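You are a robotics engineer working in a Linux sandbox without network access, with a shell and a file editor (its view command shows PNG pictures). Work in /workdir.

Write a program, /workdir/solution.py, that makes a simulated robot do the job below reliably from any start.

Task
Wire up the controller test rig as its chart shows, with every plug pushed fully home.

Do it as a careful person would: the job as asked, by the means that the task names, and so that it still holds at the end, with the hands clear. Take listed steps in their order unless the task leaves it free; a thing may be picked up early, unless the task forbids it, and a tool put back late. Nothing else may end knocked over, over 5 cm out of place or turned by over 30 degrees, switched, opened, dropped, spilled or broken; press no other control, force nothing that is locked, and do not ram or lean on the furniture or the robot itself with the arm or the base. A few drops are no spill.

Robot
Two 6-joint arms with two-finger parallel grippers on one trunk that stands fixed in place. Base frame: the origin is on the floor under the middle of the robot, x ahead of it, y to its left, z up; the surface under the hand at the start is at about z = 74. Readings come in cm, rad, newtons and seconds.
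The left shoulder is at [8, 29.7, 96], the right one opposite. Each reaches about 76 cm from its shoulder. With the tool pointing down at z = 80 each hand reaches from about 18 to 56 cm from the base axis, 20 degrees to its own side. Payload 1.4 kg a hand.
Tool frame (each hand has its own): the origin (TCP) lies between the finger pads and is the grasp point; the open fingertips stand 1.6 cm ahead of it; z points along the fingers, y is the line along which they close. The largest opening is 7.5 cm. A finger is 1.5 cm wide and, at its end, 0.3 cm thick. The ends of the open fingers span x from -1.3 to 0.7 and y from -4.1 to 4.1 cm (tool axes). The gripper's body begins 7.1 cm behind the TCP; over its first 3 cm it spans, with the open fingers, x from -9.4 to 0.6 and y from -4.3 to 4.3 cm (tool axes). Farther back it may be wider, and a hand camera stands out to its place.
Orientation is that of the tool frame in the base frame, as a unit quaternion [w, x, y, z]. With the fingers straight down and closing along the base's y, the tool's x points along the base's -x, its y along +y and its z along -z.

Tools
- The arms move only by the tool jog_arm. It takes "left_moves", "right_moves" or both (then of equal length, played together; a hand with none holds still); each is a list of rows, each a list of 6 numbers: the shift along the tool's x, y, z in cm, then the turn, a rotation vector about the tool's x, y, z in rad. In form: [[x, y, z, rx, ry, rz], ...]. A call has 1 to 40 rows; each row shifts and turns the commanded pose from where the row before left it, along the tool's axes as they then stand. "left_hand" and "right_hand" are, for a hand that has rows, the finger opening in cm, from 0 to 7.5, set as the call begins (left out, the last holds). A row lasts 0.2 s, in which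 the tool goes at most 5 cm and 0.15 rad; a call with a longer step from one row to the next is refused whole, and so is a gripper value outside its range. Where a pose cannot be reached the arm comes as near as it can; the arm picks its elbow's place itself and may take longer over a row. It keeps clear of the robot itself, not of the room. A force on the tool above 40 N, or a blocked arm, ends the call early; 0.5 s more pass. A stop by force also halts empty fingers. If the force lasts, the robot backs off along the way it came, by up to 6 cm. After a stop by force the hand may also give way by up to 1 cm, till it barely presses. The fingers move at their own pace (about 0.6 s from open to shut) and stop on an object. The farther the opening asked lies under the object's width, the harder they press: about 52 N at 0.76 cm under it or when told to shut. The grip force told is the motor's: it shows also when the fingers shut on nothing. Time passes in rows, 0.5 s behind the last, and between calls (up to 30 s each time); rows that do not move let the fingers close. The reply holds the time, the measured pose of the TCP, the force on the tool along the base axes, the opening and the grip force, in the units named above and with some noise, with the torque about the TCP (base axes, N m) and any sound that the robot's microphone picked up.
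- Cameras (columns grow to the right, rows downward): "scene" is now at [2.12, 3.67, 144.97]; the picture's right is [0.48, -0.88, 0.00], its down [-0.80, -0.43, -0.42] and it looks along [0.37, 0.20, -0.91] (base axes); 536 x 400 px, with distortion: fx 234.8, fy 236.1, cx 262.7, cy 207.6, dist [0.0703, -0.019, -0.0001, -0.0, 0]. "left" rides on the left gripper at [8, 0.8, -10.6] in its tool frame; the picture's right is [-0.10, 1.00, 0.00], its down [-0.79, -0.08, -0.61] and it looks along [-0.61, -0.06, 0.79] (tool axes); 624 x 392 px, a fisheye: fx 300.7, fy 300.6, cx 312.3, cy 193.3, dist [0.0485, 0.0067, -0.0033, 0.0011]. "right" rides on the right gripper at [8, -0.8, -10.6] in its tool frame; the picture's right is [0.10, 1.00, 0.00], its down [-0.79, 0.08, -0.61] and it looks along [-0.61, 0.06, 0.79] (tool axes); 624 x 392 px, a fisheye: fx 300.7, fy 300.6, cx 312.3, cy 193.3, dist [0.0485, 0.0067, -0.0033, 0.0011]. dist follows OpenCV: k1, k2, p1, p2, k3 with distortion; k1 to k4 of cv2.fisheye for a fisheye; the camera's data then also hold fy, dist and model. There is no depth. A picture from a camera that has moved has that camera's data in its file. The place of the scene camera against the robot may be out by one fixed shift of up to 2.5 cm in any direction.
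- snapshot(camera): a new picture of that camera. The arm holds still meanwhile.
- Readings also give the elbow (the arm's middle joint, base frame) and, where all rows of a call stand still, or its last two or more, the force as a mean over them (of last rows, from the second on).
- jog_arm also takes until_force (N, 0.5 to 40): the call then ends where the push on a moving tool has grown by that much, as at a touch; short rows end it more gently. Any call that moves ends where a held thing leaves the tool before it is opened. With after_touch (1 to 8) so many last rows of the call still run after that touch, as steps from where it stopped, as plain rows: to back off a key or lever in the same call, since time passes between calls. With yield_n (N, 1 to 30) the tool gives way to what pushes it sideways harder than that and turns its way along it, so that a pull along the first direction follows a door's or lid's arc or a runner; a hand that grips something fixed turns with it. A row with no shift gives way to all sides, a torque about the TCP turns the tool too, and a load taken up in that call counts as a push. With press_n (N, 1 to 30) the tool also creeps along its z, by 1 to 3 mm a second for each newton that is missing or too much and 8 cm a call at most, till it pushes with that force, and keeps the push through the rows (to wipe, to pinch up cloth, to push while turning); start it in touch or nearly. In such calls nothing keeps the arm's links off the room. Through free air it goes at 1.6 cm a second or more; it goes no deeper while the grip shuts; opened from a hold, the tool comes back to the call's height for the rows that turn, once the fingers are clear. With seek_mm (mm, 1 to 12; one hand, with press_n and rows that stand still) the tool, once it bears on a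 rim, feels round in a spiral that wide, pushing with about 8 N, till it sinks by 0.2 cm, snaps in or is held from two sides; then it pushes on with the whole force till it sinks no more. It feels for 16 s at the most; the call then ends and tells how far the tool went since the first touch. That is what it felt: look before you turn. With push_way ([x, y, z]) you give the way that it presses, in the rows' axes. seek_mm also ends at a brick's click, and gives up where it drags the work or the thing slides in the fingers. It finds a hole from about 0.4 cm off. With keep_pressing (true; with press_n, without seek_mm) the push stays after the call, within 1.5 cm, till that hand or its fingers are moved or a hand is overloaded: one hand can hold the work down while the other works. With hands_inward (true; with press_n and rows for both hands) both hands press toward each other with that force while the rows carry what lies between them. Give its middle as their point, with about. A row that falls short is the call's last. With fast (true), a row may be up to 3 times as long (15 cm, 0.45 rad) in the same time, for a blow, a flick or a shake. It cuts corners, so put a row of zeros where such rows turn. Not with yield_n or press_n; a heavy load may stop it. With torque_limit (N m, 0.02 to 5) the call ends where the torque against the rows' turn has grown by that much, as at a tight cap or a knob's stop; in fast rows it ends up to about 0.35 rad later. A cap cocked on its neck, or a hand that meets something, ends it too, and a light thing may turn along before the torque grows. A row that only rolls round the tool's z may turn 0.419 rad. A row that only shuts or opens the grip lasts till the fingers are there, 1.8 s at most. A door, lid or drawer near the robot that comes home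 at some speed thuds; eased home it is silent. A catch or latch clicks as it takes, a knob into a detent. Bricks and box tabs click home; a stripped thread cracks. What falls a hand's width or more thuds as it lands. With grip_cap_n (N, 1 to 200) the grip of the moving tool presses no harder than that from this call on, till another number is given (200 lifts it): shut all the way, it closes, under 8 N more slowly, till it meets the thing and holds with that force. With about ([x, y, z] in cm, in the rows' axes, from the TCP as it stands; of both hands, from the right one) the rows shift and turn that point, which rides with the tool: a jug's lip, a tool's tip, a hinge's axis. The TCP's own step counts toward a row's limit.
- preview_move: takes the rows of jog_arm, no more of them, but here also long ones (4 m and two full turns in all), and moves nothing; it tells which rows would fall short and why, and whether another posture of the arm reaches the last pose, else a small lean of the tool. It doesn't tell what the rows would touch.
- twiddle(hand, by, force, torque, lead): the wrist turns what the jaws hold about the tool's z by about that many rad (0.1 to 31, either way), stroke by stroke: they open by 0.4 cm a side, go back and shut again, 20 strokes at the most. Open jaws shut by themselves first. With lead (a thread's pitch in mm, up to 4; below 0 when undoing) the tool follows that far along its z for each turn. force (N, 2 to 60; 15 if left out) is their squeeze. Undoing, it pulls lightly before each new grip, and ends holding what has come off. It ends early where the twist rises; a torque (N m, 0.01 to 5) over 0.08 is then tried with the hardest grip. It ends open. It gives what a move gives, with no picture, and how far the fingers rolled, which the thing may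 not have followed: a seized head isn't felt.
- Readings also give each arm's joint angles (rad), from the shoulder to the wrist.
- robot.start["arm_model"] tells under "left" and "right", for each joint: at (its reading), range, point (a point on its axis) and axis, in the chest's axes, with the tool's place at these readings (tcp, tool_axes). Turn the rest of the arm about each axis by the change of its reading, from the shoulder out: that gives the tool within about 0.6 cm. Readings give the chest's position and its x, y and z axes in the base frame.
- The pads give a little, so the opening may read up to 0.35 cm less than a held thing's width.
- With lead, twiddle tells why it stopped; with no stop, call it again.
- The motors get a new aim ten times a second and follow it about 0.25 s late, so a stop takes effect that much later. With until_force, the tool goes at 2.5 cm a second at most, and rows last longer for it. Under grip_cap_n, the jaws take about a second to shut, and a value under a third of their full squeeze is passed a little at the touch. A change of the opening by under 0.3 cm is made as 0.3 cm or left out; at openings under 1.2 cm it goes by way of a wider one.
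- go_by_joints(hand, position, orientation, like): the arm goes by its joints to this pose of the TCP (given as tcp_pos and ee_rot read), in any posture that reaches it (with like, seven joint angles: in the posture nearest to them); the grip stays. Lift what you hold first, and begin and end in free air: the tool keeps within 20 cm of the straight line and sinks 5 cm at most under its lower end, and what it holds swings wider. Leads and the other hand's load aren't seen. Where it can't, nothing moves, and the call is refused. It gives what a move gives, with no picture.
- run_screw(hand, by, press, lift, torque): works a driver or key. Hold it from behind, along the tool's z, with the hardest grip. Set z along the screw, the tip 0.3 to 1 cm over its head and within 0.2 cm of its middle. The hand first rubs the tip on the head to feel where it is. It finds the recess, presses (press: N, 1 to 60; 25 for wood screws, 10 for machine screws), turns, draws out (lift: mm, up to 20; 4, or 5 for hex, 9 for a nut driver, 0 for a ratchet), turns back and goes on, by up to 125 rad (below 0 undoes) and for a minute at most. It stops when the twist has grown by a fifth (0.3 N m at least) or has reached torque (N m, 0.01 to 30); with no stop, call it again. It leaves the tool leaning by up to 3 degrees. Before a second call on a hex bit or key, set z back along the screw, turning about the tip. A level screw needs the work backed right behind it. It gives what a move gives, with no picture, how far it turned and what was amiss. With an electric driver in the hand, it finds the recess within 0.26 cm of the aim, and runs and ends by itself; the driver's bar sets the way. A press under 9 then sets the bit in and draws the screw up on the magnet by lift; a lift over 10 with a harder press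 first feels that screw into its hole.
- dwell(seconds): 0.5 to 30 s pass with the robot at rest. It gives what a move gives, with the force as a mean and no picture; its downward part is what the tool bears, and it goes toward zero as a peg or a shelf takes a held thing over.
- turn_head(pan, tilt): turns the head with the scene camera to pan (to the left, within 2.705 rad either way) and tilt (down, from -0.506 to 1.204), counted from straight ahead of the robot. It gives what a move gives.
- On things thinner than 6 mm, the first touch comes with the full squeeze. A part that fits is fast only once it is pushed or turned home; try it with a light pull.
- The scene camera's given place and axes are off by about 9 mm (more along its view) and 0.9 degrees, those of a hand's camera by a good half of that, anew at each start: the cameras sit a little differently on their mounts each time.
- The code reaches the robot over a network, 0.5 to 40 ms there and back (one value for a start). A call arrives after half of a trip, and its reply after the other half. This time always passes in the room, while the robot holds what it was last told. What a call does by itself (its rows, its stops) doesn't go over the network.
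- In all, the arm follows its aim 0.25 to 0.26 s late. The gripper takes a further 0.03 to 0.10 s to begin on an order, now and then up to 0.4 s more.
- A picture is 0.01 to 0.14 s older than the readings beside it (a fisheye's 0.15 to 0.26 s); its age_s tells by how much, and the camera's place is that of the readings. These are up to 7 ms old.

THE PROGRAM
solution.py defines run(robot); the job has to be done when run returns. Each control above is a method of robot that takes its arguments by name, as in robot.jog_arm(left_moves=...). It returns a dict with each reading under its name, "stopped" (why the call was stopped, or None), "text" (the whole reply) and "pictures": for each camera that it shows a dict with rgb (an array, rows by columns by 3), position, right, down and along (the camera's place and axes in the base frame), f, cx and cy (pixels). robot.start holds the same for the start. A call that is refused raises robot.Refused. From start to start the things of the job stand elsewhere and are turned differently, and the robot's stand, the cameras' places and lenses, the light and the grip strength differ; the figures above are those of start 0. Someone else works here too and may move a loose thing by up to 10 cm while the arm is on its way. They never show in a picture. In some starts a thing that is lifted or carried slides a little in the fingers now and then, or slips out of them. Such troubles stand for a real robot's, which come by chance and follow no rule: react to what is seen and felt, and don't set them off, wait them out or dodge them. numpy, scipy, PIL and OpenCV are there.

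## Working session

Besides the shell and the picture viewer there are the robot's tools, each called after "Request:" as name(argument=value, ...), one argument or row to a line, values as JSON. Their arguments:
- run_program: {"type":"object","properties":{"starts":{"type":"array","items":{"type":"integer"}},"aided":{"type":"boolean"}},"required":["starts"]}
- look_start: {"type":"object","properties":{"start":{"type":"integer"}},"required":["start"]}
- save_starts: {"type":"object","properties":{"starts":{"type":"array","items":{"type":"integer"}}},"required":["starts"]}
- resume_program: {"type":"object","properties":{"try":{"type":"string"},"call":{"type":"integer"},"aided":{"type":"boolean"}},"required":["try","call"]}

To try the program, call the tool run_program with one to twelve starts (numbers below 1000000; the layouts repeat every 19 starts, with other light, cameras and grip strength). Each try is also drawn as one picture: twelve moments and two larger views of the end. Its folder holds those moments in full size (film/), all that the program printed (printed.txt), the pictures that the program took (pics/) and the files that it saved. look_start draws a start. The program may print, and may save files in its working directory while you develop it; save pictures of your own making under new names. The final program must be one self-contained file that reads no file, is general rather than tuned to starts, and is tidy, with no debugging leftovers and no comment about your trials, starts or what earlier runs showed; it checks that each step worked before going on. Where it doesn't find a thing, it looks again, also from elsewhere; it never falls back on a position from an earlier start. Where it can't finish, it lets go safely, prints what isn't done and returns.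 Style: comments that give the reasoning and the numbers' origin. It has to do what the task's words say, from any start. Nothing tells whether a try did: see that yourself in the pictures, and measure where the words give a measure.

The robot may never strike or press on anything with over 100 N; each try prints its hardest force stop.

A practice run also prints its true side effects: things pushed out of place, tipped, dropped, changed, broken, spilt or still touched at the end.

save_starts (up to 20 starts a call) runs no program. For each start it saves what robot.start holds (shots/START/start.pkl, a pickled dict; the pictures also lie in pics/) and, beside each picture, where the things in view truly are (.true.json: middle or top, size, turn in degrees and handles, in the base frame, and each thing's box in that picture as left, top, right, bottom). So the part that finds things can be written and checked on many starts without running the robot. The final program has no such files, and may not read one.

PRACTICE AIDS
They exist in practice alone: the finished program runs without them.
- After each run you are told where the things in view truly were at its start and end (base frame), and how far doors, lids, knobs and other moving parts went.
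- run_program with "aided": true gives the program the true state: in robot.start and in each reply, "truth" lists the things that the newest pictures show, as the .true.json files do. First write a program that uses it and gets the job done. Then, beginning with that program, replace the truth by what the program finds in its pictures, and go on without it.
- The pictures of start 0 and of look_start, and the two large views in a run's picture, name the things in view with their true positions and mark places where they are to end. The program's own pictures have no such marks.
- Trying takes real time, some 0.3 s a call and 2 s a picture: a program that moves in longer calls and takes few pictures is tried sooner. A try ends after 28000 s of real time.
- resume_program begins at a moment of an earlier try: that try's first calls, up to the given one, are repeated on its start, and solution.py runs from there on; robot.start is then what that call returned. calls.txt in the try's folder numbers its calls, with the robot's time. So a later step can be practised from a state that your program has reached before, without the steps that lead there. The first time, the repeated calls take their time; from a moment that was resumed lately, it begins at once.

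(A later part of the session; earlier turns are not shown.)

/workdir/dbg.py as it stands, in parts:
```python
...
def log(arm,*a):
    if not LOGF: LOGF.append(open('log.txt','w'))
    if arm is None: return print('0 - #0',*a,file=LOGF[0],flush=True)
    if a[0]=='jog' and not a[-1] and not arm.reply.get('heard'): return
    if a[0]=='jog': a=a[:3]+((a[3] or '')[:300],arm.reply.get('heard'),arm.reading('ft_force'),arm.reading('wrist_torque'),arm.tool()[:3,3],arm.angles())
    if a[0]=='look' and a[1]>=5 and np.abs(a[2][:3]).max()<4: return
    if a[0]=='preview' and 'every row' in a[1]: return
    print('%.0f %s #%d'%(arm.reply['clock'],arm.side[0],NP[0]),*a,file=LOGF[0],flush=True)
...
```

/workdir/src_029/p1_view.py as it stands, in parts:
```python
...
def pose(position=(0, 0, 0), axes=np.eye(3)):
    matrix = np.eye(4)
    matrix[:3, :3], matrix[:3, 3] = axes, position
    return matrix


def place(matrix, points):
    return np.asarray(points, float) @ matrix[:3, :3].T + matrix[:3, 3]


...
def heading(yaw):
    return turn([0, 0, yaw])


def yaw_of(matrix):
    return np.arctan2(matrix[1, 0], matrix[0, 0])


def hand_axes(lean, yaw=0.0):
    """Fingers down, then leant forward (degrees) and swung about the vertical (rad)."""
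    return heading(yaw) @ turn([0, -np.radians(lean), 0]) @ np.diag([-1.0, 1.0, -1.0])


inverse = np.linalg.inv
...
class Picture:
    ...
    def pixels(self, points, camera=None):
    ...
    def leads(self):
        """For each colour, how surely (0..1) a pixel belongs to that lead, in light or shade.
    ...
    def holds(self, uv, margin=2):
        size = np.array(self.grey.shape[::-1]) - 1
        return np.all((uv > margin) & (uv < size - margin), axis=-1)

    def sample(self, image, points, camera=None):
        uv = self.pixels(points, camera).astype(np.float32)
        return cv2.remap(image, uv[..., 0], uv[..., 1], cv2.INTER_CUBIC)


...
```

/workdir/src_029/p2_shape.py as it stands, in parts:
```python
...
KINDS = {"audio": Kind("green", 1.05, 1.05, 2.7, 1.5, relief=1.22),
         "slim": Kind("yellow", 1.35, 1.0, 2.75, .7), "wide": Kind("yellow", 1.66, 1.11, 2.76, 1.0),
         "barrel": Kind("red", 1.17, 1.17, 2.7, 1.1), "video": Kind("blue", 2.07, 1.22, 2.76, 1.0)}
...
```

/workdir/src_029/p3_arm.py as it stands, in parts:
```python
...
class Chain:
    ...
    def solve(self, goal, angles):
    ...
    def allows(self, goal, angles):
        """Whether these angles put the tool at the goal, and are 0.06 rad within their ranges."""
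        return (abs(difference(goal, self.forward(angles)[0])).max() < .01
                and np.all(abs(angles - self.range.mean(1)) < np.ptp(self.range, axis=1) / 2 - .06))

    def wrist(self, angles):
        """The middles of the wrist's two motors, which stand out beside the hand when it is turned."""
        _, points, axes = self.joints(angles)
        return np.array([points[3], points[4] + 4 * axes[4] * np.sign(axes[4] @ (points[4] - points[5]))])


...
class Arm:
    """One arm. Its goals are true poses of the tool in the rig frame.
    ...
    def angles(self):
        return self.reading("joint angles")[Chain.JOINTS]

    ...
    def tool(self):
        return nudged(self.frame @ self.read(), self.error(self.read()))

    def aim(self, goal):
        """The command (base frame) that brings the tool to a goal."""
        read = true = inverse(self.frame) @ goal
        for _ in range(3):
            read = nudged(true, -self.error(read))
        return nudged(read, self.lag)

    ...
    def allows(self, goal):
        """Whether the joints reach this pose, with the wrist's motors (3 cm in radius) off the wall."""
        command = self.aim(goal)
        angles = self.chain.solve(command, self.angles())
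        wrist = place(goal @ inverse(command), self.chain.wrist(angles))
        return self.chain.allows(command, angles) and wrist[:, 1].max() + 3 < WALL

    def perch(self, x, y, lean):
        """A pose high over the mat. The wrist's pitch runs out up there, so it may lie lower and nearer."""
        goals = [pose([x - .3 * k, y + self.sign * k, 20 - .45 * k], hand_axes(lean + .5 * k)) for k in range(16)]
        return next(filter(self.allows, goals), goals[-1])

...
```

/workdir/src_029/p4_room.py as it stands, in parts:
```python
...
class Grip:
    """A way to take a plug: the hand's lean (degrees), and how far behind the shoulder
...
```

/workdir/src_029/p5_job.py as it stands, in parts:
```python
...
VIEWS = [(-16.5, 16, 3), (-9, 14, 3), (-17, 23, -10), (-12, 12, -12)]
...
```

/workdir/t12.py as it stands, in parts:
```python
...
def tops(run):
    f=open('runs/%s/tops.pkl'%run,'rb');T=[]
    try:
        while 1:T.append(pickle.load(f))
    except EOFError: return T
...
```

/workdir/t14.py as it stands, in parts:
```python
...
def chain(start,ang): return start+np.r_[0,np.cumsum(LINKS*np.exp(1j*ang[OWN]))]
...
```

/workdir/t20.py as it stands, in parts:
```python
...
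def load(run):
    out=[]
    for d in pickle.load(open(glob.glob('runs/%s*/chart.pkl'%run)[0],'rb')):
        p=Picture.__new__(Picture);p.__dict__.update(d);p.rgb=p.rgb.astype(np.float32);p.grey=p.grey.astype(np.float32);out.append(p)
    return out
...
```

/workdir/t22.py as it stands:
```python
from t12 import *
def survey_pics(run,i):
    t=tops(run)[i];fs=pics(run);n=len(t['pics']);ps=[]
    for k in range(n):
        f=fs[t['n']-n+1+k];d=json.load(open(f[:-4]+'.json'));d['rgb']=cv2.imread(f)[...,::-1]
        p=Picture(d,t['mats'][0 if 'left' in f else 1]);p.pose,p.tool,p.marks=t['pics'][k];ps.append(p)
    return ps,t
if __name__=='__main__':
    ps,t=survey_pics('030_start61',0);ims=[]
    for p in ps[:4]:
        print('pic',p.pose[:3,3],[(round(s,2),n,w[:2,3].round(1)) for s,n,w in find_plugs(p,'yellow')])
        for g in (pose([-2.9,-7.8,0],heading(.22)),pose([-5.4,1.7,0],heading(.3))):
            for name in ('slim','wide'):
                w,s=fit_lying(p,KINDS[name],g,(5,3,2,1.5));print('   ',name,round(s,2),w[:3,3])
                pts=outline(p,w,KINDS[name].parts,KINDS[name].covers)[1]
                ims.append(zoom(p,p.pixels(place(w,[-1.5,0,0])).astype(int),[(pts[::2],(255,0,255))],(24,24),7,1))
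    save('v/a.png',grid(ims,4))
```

View /workdir/v/a.png

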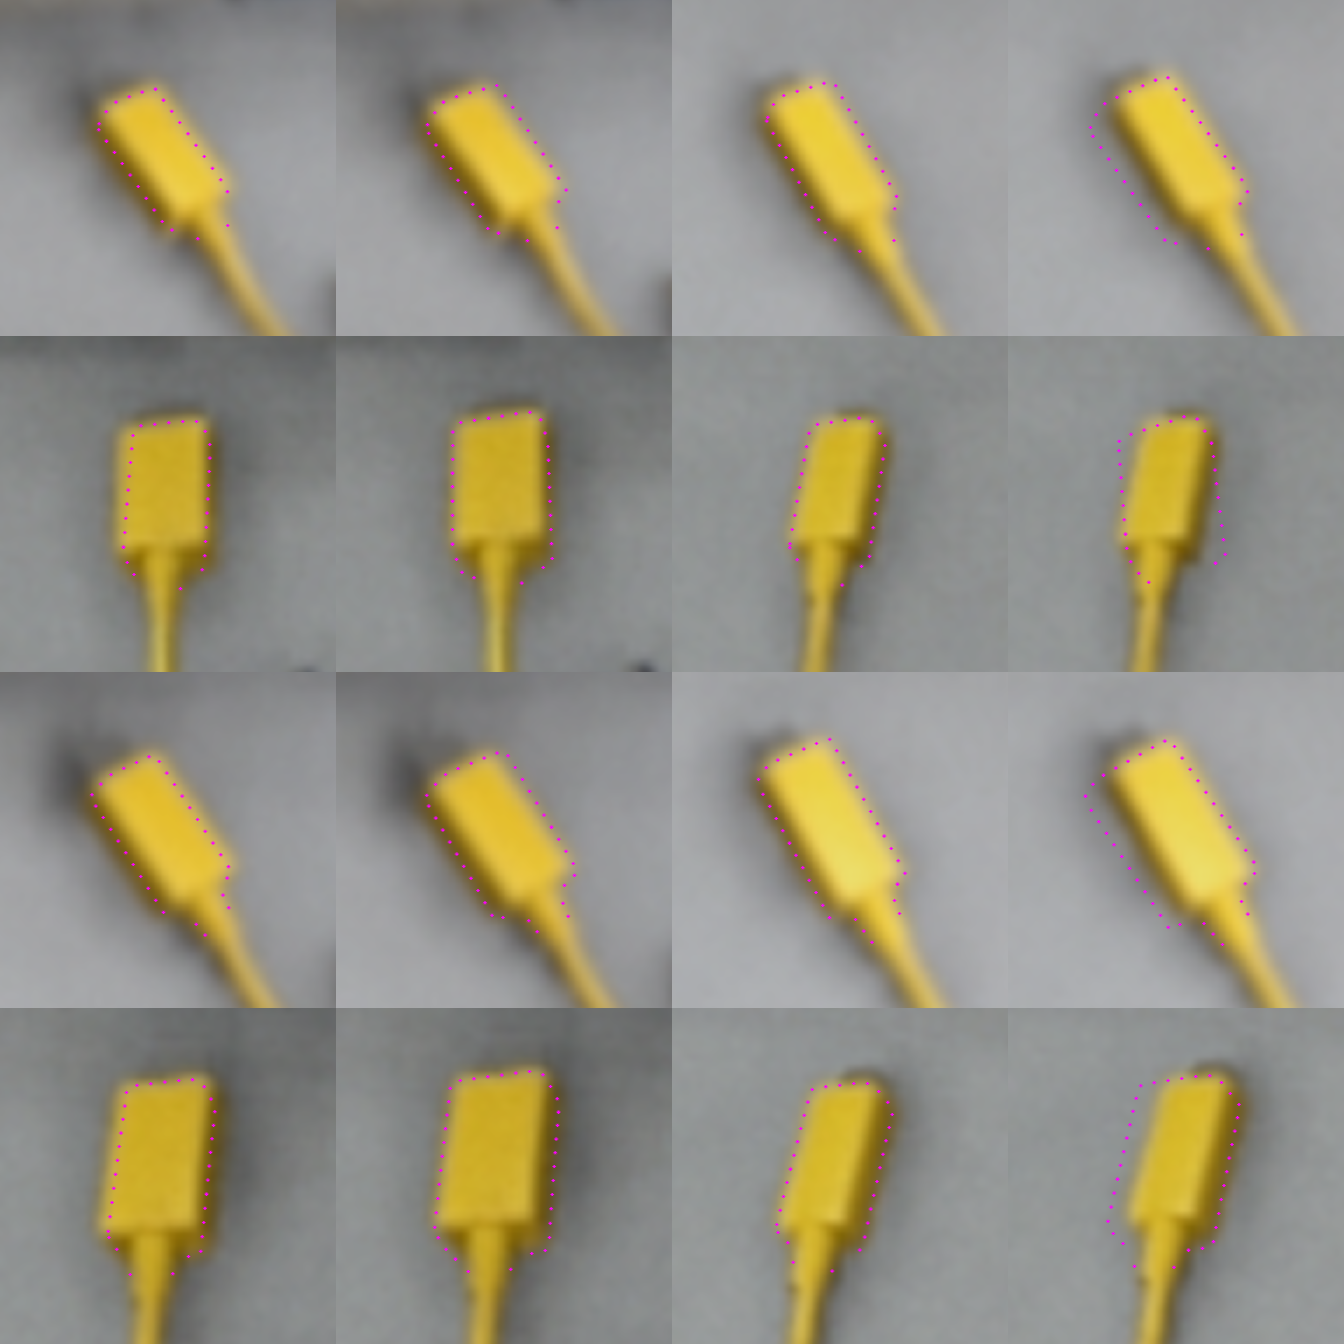

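```bash
cd /workdir; cat > t23.py <<'E'
from t22 import *
from multiprocessing import Pool
def girth(picture, colour, where):
    x, y = np.meshgrid(np.linspace(-2.2, -.5, 10), np.arange(-1.8, 1.8, .04), indexing="ij")
    points = place(where, np.stack([x, y, 0 * x], -1))
    widths = (picture.sample(picture.leads[colour], points) > .9).sum(1) * .04
    widths2 = (picture.sample(picture.leads[colour], points)).sum(1) * .04
    _, across, up = place(inverse(where), picture.pose[:3, 3])
    return np.median(widths),np.median(widths2), abs(across / up), picture.holds(picture.pixels(points)).all()
def one(a):
    run,i=a
    t=tops(run)[i];d={n:w for n,w,s in t['plugs'] if not s}
    if not ('slim' in d and 'wide' in d): return []
    try: ps,t=survey_pics(run,i)
    except Exception: return []
    out=[]
    for k,p in enumerate(ps):
        out.append((run,i,k,girth(p,'yellow',d['slim']),girth(p,'yellow',d['wide'])))
    return out
jobs=[]
for d in sorted(glob.glob('runs/02[15-9]*')+glob.glob('runs/030*')):
    r=os.path.basename(d)
    if r!='030_start61' and os.path.exists(d+'/tops.pkl'): jobs+=[(r,i) for i in range(len(tops(r)))]
with Pool(2) as p: R=sum(p.map(one,jobs),[])
pickle.dump(R,open('v/girth.pkl','wb'))
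ps,t=survey_pics('030_start61',0)
for p in ps: print(np.array(girth(p,'yellow',pose([-5.4,1.35,-2.7],heading(.25)))),np.array(girth(p,'yellow',pose([-3.05,-7.55,-2.65],heading(.25)))))
E
OMP_NUM_THREADS=1 python t23.py; python - <<'E'
import pickle,numpy as np
np.set_printoptions(precision=2,suppress=True,linewidth=170)
R=pickle.load(open('/workdir/v/girth.pkl','rb'));print(len(R))
S=np.array([r[3] for r in R]);W=np.array([r[4] for r in R])
for nm,A in (('slim',S),('wide',W)):
    for lo in np.arange(0,1.6,.2):
        m=(A[:,2]>=lo)&(A[:,2]<lo+.2)&(A[:,3]>0)
        if m.sum()>3: print(nm,round(lo,1),m.sum(),np.percentile(A[m,0],[0,5,50,95,100]),np.percentile(A[m,1],[0,5,50,95,100]))
E
```

```text
[1.7  1.88 0.58 1.  ] [2.28 2.53 0.86 1.  ]
[1.7  1.9  0.57 1.  ] [1.84 2.01 0.26 1.  ]
[1.64 1.79 0.48 1.  ] [2.2  2.4  0.75 1.  ]
[1.9  2.07 0.79 1.  ] [1.96 2.13 0.45 1.  ]
[1.96 2.21 1.02 1.  ] [2.66 2.98 1.32 1.  ]
[1.94 2.18 0.86 1.  ] [2.06 2.24 0.55 1.  ]
[1.76 1.96 0.7  1.  ] [2.36 2.64 0.99 1.  ]
[1.92 2.13 0.86 1.  ] [2.   2.17 0.51 1.  ]
495
slim 0.0 141 [1.44 1.46 1.52 1.56 1.58] [1.56 1.59 1.65 1.71 1.74]
slim 0.2 80 [0.   1.48 1.56 1.6  1.64] [0.   1.63 1.71 1.75 1.81]
slim 0.4 8 [1.6  1.64 1.72 1.76 1.76] [1.77 1.82 1.93 1.96 1.98]
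slim 0.6 80 [1.72 1.76 1.83 1.92 1.98] [1.91 1.92 2.02 2.13 2.2 ]
slim 0.8 142 [0.   1.92 2.04 2.12 2.16] [0.   2.13 2.26 2.34 2.39]
slim 1.0 32 [2.1  2.12 2.21 2.28 2.28] [2.35 2.36 2.44 2.49 2.51]
wide 0.0 25 [1.8  1.8  1.8  1.84 1.84] [1.94 1.94 1.96 1.99 1.99]
wide 0.2 107 [1.84 1.87 1.92 1.99 2.04] [2.   2.02 2.08 2.13 2.16]
wide 0.4 186 [0.   1.92 2.   2.12 2.16] [0.   2.1  2.18 2.29 2.32]
wide 0.6 154 [0.   2.08 2.18 2.28 2.36] [0.   2.26 2.37 2.48 2.54]
wide 0.8 23 [2.28 2.28 2.36 2.38 2.4 ] [2.47 2.47 2.54 2.57 2.57]
```

```bash
cd /workdir; cat > t24.py <<'E'
from t12 import *
import re
OFF={1:(0,5),6:(0,5),12:(0,10),4:(5,10),7:(0,-5)}
def origin(l): return np.array([47.6,14.5,77.2])+[*OFF.get(l,(0,0)),0]
class R_: pass
def arm_for(l,side):
    r=R_();r.start=pickle.load(open('shots/%d/start.pkl'%l,'rb'));a=Arm(r,side);a.frame=pose(-origin(l));return a
def wrist_y(a,g):
    c=a.aim(g);q=a.chain.solve(c,a.angles());return (a.chain.wrist(q)+a.frame[:3,3])[:,1].max(),q
if __name__=='__main__':
  for d in sorted(glob.glob('runs/02[5-9]*')):
    run=os.path.basename(d);l=int(run.split('start')[1])%19;a=arm_for(l,'left')
    C=[x for x in open(d+'/log.txt') if ' CHOSEN ' in x];T=[t for t in tops(run) if t['plugs']]
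    for x,t in zip(C,T):
        if t['chosen'] is None or ' r #' in x: continue
        n,w,s=t['plugs'][t['chosen']];m=re.search(r'shed [\d.]+ (-?\d+) ([\d.]+) (\d+) (\w+)',x)
        g=Grip(KINDS[n],int(m[1]),float(m[2]),int(m[3]),m[4]=='True');g.room=3
        class P: pose=w;kind=KINDS[n];at=lambda b:place(w,[-b,0,0])
        y,q=wrist_y(a,g.tool(P))
        if y>28: print(run,l,n,w[:2,3],round(np.degrees(yaw_of(w))),m.groups(),'wrist',round(y,1),q)
  for l in (0,4,12,1,7):
    a=arm_for(l,'left');b=arm_for(l,'right')
    print(l,'HEADSET',wrist_y(a,pose([-2.4,23.5,1.3],hand_axes(40)))[0])
    for v in VIEWS+[(-14,26,8),(-17,16,3),(-14,16,-8)]:
        g=a.perch(*v);h=b.perch(v[0],-v[1],v[2]);print('   ',v,g[:3,3],a.allows(g),round(wrist_y(a,g)[0],1),h[:3,3],b.allows(h))
E
python t24.py
```

```text
026_start33 14 audio [-3.55 27.79] -13 ('40', '1.9', '7', 'False') wrist 30.5 [-0.41  0.49  2.38 -0.34  1.27 -0.58]
029_start54 16 audio [-3.86 25.51] -5 ('40', '1.9', '0', 'False') wrist 28.7 [-0.37  0.47  2.43 -0.41  1.28 -0.37]
0 HEADSET 24.992195359845127
    (-16.5, 16, 3) [-16.5  16.   20. ] True 16.1 [-16.5 -16.   20. ] True
    (-9, 14, 3) [-9. 14. 20.] True 14.0 [ -9.9  -17.    18.65] True
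    (-17, 23, -10) [-17.  23.  20.] True 24.8 [-17.3  -24.    19.55] True
    (-12, 12, -12) [-12.9   15.    18.65] True 15.0 [-14.1  -19.    16.85] True
    (-14, 26, 8) [-14.  26.  20.] True 28.6 [-14. -26.  20.] True
    (-17, 16, 3) [-17.  16.  20.] True 16.1 [-17. -16.  20.] True
    (-14, 16, -8) [-14.  16.  20.] True 16.1 [-15.2 -20.   18.2] True
4 HEADSET 26.2901062813604
    (-16.5, 16, 3) [-16.5  16.   20. ] True 18.4 [-18.   -21.    17.75] True
    (-9, 14, 3) [-9. 14. 20.] True 15.6 [-12.  -24.   15.5] True
    (-17, 23, -10) [-21.5   38.    13.25] False 43.8 [-18.8 -29.   17.3] True
    (-12, 12, -12) [-14.1   19.    16.85] True 21.6 [-16.2 -26.   13.7] True
    (-14, 26, 8) [-14.  26.  20.] True 30.0 [-14. -26.  20.] True
    (-17, 16, 3) [-17.  16.  20.] True 18.4 [-18.5  -21.    17.75] True
    (-14, 16, -8) [-14.9   19.    18.65] True 21.7 [-17.  -26.   15.5] True
12 HEADSET 26.65188452558222
    (-16.5, 16, 3) [-16.5  16.   20. ] True 18.7 [-17.4  -19.    18.65] True
    (-9, 14, 3) [-9. 14. 20.] True 15.8 [-11.1  -21.    16.85] True
    (-17, 23, -10) [-17.  23.  20.] True 26.8 [-18.2 -27.   18.2] True
    (-12, 12, -12) [-12.9   15.    18.65] True 17.0 [-15.3  -23.    15.05] True
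    (-14, 26, 8) [-14.  26.  20.] True 30.5 [-14. -26.  20.] True
    (-17, 16, 3) [-17.  16.  20.] True 18.8 [-17.9  -19.    18.65] True
    (-14, 16, -8) [-14.  16.  20.] True 18.3 [-16.1  -23.    16.85] True
1 HEADSET 25.86156097288493
    (-16.5, 16, 3) [-16.5  16.   20. ] True 17.5 [-16.8  -17.    19.55] True
    (-9, 14, 3) [-9. 14. 20.] True 14.8 [-10.5  -19.    17.75] True
    (-17, 23, -10) [-17.  23.  20.] True 25.9 [-17.6 -25.   19.1] True
    (-12, 12, -12) [-12.9   15.    18.65] True 16.0 [-14.7  -21.    15.95] True
    (-14, 26, 8) [-14.  26.  20.] True 29.6 [-14. -26.  20.] True
    (-17, 16, 3) [-17.  16.  20.] True 17.5 [-17.3  -17.    19.55] True
    (-14, 16, -8) [-14.  16.  20.] True 17.2 [-15.5  -21.    17.75] True
7 HEADSET 24.07010629396318
    (-16.5, 16, 3) [-16.5  16.   20. ] True 16.0 [-16.5 -16.   20. ] True
    (-9, 14, 3) [-9. 14. 20.] True 14.1 [ -9.3  -15.    19.55] True
    (-17, 23, -10) [-17.  23.  20.] True 23.6 [-17. -23.  20.] True
    (-12, 12, -12) [-12.9   15.    18.65] True 14.8 [-13.8 -18.   17.3] True
    (-14, 26, 8) [-14.  26.  20.] True 27.4 [-14. -26.  20.] True
    (-17, 16, 3) [-17.  16.  20.] True 16.1 [-17. -16.  20.] True
    (-14, 16, -8) [-14.  16.  20.] True 15.9 [-14.6 -18.   19.1] True
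```

```bash
cd /workdir && ls && cat build.sh && wc -l src/*.py && cat src/p1_view.py
```

```text
ba.pkl
ba.py
ba2.pkl
base0.py
brief.sh
build.sh
cam.py
dbg.py
ed.py
exp.py
exp_head.py
fitmarks.py
last.sh
lib.py
mont.py
ortho.npy
ortho.py
pics
plugba.py
replan.py
runs
shots
sil.py
solution.py
src
src_015
src_020
src_021
src_026
src_027
src_029
start0
stress.py
sub.py
t.py
t1.py
t10.py
t11.py
t12.py
t13.py
t14.py
t15.py
t16.py
t17.py
t18.py
t19.py
t2.py
t20.py
t21.py
t22.py
t23.py
t24.py
t3.py
t4.py
t5.py
t6.py
t7.py
t8.py
t9.py
t_find.py
t_fing.py
t_loc.py
t_search.py
tops.sh
v
#!/bin/bash
cd /workdir
if [ "$1" = final ]; then cat src/p*.py | grep -v '#DBG' > solution.py; else cat src/p*.py dbg.py $1 > solution.py; fi
python -c "import ast;ast.parse(open('/workdir/solution.py').read())" && wc -l solution.py
  295 src/p1_view.py
  244 src/p2_shape.py
   68 src/p2b_chart.py
  263 src/p3_arm.py
  134 src/p4_room.py
  145 src/p4b_lead.py
  580 src/p5_job.py
 1729 total
import contextlib
import copy
import functools
import itertools

import cv2
import numpy as np
from scipy.ndimage import gaussian_filter1d, map_coordinates
from scipy.optimize import least_squares
from scipy.spatial import ConvexHull
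from scipy.spatial.transform import Rotation


# ---------------------------------------------------------------- geometry

def turn(vector):
    return Rotation.from_rotvec(vector).as_matrix()


def pose(position=(0, 0, 0), axes=np.eye(3)):
    matrix = np.eye(4)
    matrix[:3, :3], matrix[:3, 3] = axes, position
    return matrix


def place(matrix, points):
    return np.asarray(points, float) @ matrix[:3, :3].T + matrix[:3, 3]


def nudged(matrix, step):
    """The pose shifted by step[:3] and turned about its own origin by step[3:]."""
    return pose(matrix[:3, 3] + step[:3], turn(step[3:]) @ matrix[:3, :3])


def difference(target, origin):
    """The step that nudges origin onto target."""
    spin = Rotation.from_matrix(target[:3, :3] @ origin[:3, :3].T).as_rotvec()
    return np.r_[target[:3, 3] - origin[:3, 3], spin]


def heading(yaw):
    return turn([0, 0, yaw])


def yaw_of(matrix):
    return np.arctan2(matrix[1, 0], matrix[0, 0])


def hand_axes(lean, yaw=0.0):
    """Fingers down, then leant forward (degrees) and swung about the vertical (rad)."""
    return heading(yaw) @ turn([0, -np.radians(lean), 0]) @ np.diag([-1.0, 1.0, -1.0])


inverse = np.linalg.inv
COLOURS = ("green", "yellow", "red", "blue")


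class Picture:
    """A camera's picture with its lens; pose is where the camera is taken to be.

    mat is the colour in which this camera shows the grey mat: its cast, which is taken out.
    """

    def __init__(self, data, mat=(110, 110, 110)):
        self.level = float(np.mean(mat))
        self.rgb = np.ascontiguousarray(data["rgb"] * (self.level / np.array(mat)), np.float32)
        self.grey = cv2.cvtColor(self.rgb, cv2.COLOR_RGB2GRAY)
        axes = np.array([data["right"], data["down"], data["along"]], float).T
        self.read = pose(data["position"], Rotation.from_matrix(axes).as_matrix())
        self.pose = self.read.copy()
        self.focal = np.array([data["f"], data.get("fy", data["f"])])
        self.centre = np.array([data["cx"], data["cy"]])
        self.dist = np.r_[data.get("dist", []), np.zeros(5)]
        self.fisheye = data.get("model") == "fisheye"

    def pixels(self, points, camera=None):
        camera = self.pose if camera is None else camera
        q = (np.asarray(points, float) - camera[:3, 3]) @ camera[:3, :3]
        k = self.dist
        if self.fisheye:
            r = np.hypot(q[..., 0], q[..., 1]) + 1e-9
            t = np.arctan2(r, q[..., 2])
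            gain = t * np.polyval([k[3], k[2], k[1], k[0], 1], t * t) / r
        else:
            depth = np.maximum(q[..., 2], 1e-3)
            r2 = np.minimum((q[..., 0] ** 2 + q[..., 1] ** 2) / depth ** 2, 3.0)
            gain = np.polyval([k[4], k[1], k[0], 1], r2) / depth
        return q[..., :2] * gain[..., None] * self.focal + self.centre

    def tint(self, colour):
        """How strongly each pixel shows a lead's colour; grey things give about 0."""
        r, g, b = np.moveaxis(self.rgb, -1, 0)
        return {"green": g - np.maximum(r, b), "yellow": np.minimum(r, g) - b,
                "red": r - np.maximum(g, b), "blue": b - np.maximum(r, g)}[colour]

    def leads(self):
        """For each colour, how surely (0..1) a pixel belongs to that lead, in light or shade.

        Against the brightness, greys have a tint under 0.1 and the leads one over 0.3,
        or 0.17 where a plug's top mirrors the room.
        """
        brightness = self.rgb.max(2) + .15 * self.level
        return {colour: np.clip((self.tint(colour) / brightness - .1) / .2, 0, 1) for colour in COLOURS}

    def holds(self, uv, margin=2):
        size = np.array(self.grey.shape[::-1]) - 1
        return np.all((uv > margin) & (uv < size - margin), axis=-1)

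    def sample(self, image, points, camera=None):
        uv = self.pixels(points, camera).astype(np.float32)
        return cv2.remap(image, uv[..., 0], uv[..., 1], cv2.INTER_CUBIC)


# ---------------------------------------------------------------- the rig's front
# The four devices stand in a row with their fronts in one plane. The rig frame
# has its origin in the mouth of PAD 2, x into the devices, y to the left, z up.
# The sizes (cm) are those of the equipment, taken from rectified close-ups;
# where the rig stands is found anew in every picture.

MAT = -3.2
# left edge, right edge, top edge, grey value
FRONTS = [(29.85, 12.35, 2.75, 45), (11.8, -11.8, 2.9, 140),
          (-12.65, -20.5, 6.3, 60), (-21.2, -32.9, 2.7, 42)]
# y, and the width and height of the mouth (equal: it is round)
SOCKETS = {"HEADSET": (23.5, .42, .42), "DATA": (17.16, .92, .34),
           "AUDIO": (9.2, .42, .42), "PAD 1": (4.6, 1.29, .54), "PAD 2": (0.0, 1.29, .54),
           "POWER": (-4.6, .62, .62), "VIDEO": (-9.2, 1.49, .54),
           "12 V": (-16.56, .62, .62), "IN": (-24.95, 1.49, .54)}
# text, y, z, width, height
LABELS = [("HEADSET", 23.47, 1.81, 4.10, .61), ("DATA", 17.18, 1.82, 2.78, .80),
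          ("DOCK", 21.16, -1.85, 3.81, .96), ("AUDIO", 9.22, 1.82, 3.45, .78),
          ("PAD", 5.15, 1.81, 2.41, .87), ("PAD", .55, 1.81, 2.41, .87),
          ("2", -1.39, 1.82, .66, .87), ("POWER", -4.57, 1.81, 3.50, .66),
          ("VIDEO", -9.14, 1.82, 3.50, .79), ("SUPPLY", -16.58, 3.31, 4.62, .87),
          ("12", -15.95, 1.83, 1.35, .97), ("V", -17.49, 1.81, .87, 1.02),
          ("IN", -24.92, 1.82, 1.23, 1.05), ("MONITOR", -27.12, -1.85, 4.95, .80)]
DISPLAY = (-16.58, 4.99, 5.99, 1.56)
RES = 20            # px per cm of the drawing: what a hand camera resolves from 15 cm
TOP_LEFT = (36.0, 11.0)
PLANE_Y, PLANE_Z = np.meshgrid(TOP_LEFT[0] - np.arange(76 * RES) / RES,
                               TOP_LEFT[1] - np.arange(19 * RES) / RES)
PLANE = np.stack([np.zeros_like(PLANE_Y), PLANE_Y, PLANE_Z], axis=-1)


def lettering(word):
    """The ink (0..1) of a word in bold capitals, cut to its outline."""
    ink = np.zeros((160, 110 * len(word) + 60), np.uint8)
    cv2.putText(ink, word, (20, 120), cv2.FONT_HERSHEY_SIMPLEX, 4, 255, 16, cv2.LINE_AA)
    left, top, width, height = cv2.boundingRect(ink)
    return ink[top:top + height, left:left + width].astype(np.float32) / 255


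def draw_front():
    """A grey drawing of the fronts, and the boxes (y, z, width, height) of its landmarks."""
    def cover(y, z, width, height):
        dy, dz = abs(PLANE_Y - y) - width / 2, abs(PLANE_Z - z) - height / 2
        outside = np.hypot(PLANE_Y - y, PLANE_Z - z) - width / 2 if width == height else np.maximum(dy, dz)
        return np.clip(0.5 - outside * RES, 0, 1)

    def paint(share, grey):
        drawing[:] += share * (grey - drawing)

    drawing = np.full(PLANE_Y.shape, 90, np.float32)
    marks = []
    for left, right, top, grey in FRONTS:
        paint(cover((left + right) / 2, (top + MAT) / 2, left - right, top - MAT), grey)
    light = drawing > 100
    for y, width, height in SOCKETS.values():
        paint(cover(y, 0, width + .16, height + .16), 110)
        paint(cover(y, 0, width, height), 28)
        marks.append((y, 0, width + .7, height + .7))
    for text, y, z, width, height in LABELS:
        ink = cv2.GaussianBlur(np.pad(lettering(text), 10), (0, 0), 2)
        rows, columns = np.array(ink.shape) - 20
        u = (y - PLANE_Y) / width * columns + columns / 2 + 9.5
        v = (z - PLANE_Z) / height * rows + rows / 2 + 9.5
        paint(cv2.remap(ink, u.astype(np.float32), v.astype(np.float32), cv2.INTER_LINEAR),
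              np.where(light, 28, 170))
        marks.append((y, z, width + .4, height + .5))
    paint(cover(*DISPLAY), 18)
    y, z, width, height = DISPLAY
    marks += [(y + side * (width / 2 - .3), z, 1.4, height + .5) for side in (1, -1)]
    return drawing, marks


def window(box, grow=0):
    """The part of the drawing that a box covers, grown by some pixels."""
    y, z, width, height = box
    u, v = round((TOP_LEFT[0] - y) * RES), round((TOP_LEFT[1] - z) * RES)
    du, dv = round(width * RES / 2) + grow, round(height * RES / 2) + grow
    return slice(v - dv, v + dv + 1), slice(u - du, u + du + 1)


DRAWING, MARKS = draw_front()


def summit(before, at, after):
    """Where a parabola through three neighbouring values peaks."""
    return (before - after) / (2 * np.minimum(before - 2 * at + after, -1e-9))


def match_marks(picture, reach):
    """For each landmark in view: its correlation at all shifts up to reach (px)."""
    maps = {}
    for box in MARKS:
        if picture.holds(picture.pixels(PLANE[window(box)][[0, -1], [0, -1]])).all():
            # The drawing is blurred as much as the camera's 0.8 px blur this spot of the front.
            uv = picture.pixels([0, *box[:2]] + np.diag([0, 1.0, 1.0]))
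            blur = np.clip(.8 * RES / np.linalg.norm(uv[1:] - uv[0], axis=1), .7, 6)
            drawn = cv2.GaussianBlur(DRAWING[window(box, 12)], (0, 0), blur[0], sigmaY=blur[1])[12:-12, 12:-12]
            seen = picture.sample(picture.grey, PLANE[window(box, reach)])
            maps[box] = cv2.matchTemplate(seen, drawn, cv2.TM_CCOEFF_NORMED)
    return maps


def peak_shift(scores):
    """The best shift (y, z in cm) in a correlation map and its score, 0 if on the rim."""
    v, u = np.unravel_index(scores.argmax(), scores.shape)
    reach = len(scores) // 2
    if max(abs(u - reach), abs(v - reach)) == reach:
        return np.zeros(2), 0.0
    shift = reach - np.array([u + summit(*scores[v, u - 1:u + 2]), v + summit(*scores[v - 1:v + 2, u])])
    return shift / RES, scores[v, u]


def locate(picture, slack):
    """Refine picture.pose from the landmarks on the fronts; returns how many agree.

    slack is how far (cm, rad) the given pose may be out.
    """
    prior = picture.pose.copy()
    weights = 1 / np.repeat(slack, 3)
    # All landmarks vote for one shift first, since alike sockets repeat every 4.6 cm.
    maps = match_marks(picture, int(min(4, 3 * slack[0] + 90 * slack[1]) * RES))
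    if len(maps) < 3:
        return 0
    votes = sum(np.maximum(cv2.dilate(m, np.ones((7, 7))), 0) ** 3 for m in maps.values())
    picture.pose[1:3, 3] -= peak_shift(cv2.GaussianBlur(votes, (0, 0), 2))[0]
    step = difference(picture.pose, prior)
    for reach, least, spread in ((20, .7, 1.5), (14, .65, 1.0), (7, .65, .3), (4, .7, .15)):
        points, seen, trust = [], [], []
        for box, scores in match_marks(picture, reach).items():
            shift, score = peak_shift(scores)
            if score > least:
                points.append([0, box[0], box[1]])
                seen.append(picture.pixels(np.r_[0, box[:2] + shift]))
                # A half hidden landmark correlates worse and its peak is less sure.
                trust.append(min(1.0, .1 / (1 - score + 1e-6)))
        if len(points) < 3:
            picture.pose = prior
            return 0
        trust = np.array(trust)[:, None] / spread

        def misses(x):
            return picture.pixels(points, nudged(prior, x)) - seen

        for _ in range(3):
            soft = trust / np.sqrt(1 + ((misses(step) * trust) ** 2).sum(1, keepdims=True) / 4)
            step = least_squares(lambda x: np.r_[(misses(x) * soft).ravel(), x * weights], step, method="lm").x
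        picture.pose = nudged(prior, step)
    return int((np.linalg.norm(misses(step), axis=1) < .6).sum())


def search_front(picture):
    """Locate a picture with no idea where the rig stands; returns how many landmarks agree.

    The tester's white front with its five sockets is looked for on upright planes
    at all distances, a little turned and tilted, since the wrist may be out by 6 degrees.
    """
    coarse = 5
    box = window((0, .4, 22.6, 4.4))
    template = cv2.GaussianBlur(DRAWING, (0, 0), 4)[box][::RES // coarse, ::RES // coarse]
    y, z = np.meshgrid(np.arange(50, -50, -1 / coarse), np.arange(9, -9, -1 / coarse))
    plane = np.stack([0 * y, y, z], axis=-1)
    # A faint checker keeps blank areas, whose correlation is 0 / 0, from winning.
    checker = (np.indices(y.shape).sum(0) % 2 * 4).astype(np.float32)
    eye = picture.read[:3, 3]
    trials = []
    for distance in np.geomspace(18, 50, 24):
        for yaw in np.radians([-16, -8, 0, 8, 16]):
            for roll in np.radians([-5, -2.5, 0, 2.5, 5]):
                frame = pose([*eye[:2], 77], heading(yaw) @ turn([roll, 0, 0])) @ pose([distance, 0, 0])
                seen = picture.sample(picture.grey, plane, inverse(frame) @ picture.read)
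                seen = cv2.GaussianBlur(seen, (0, 0), .8) + checker
                scores = cv2.matchTemplate(seen, template, cv2.TM_CCOEFF_NORMED)
                _, score, _, (u, v) = cv2.minMaxLoc(scores)
                trials.append((score, frame @ pose(plane[v, u] - PLANE[box][0, 0])))
    results = []
    for _, frame in sorted(trials, key=lambda trial: -trial[0])[:6]:
        picture.pose = inverse(frame) @ picture.read
        locate(picture, (5.0, .15))
        results.append((locate(picture, (5.0, .15)), picture.pose))
    count, picture.pose = max(results, key=lambda result: result[0])
    return count
```

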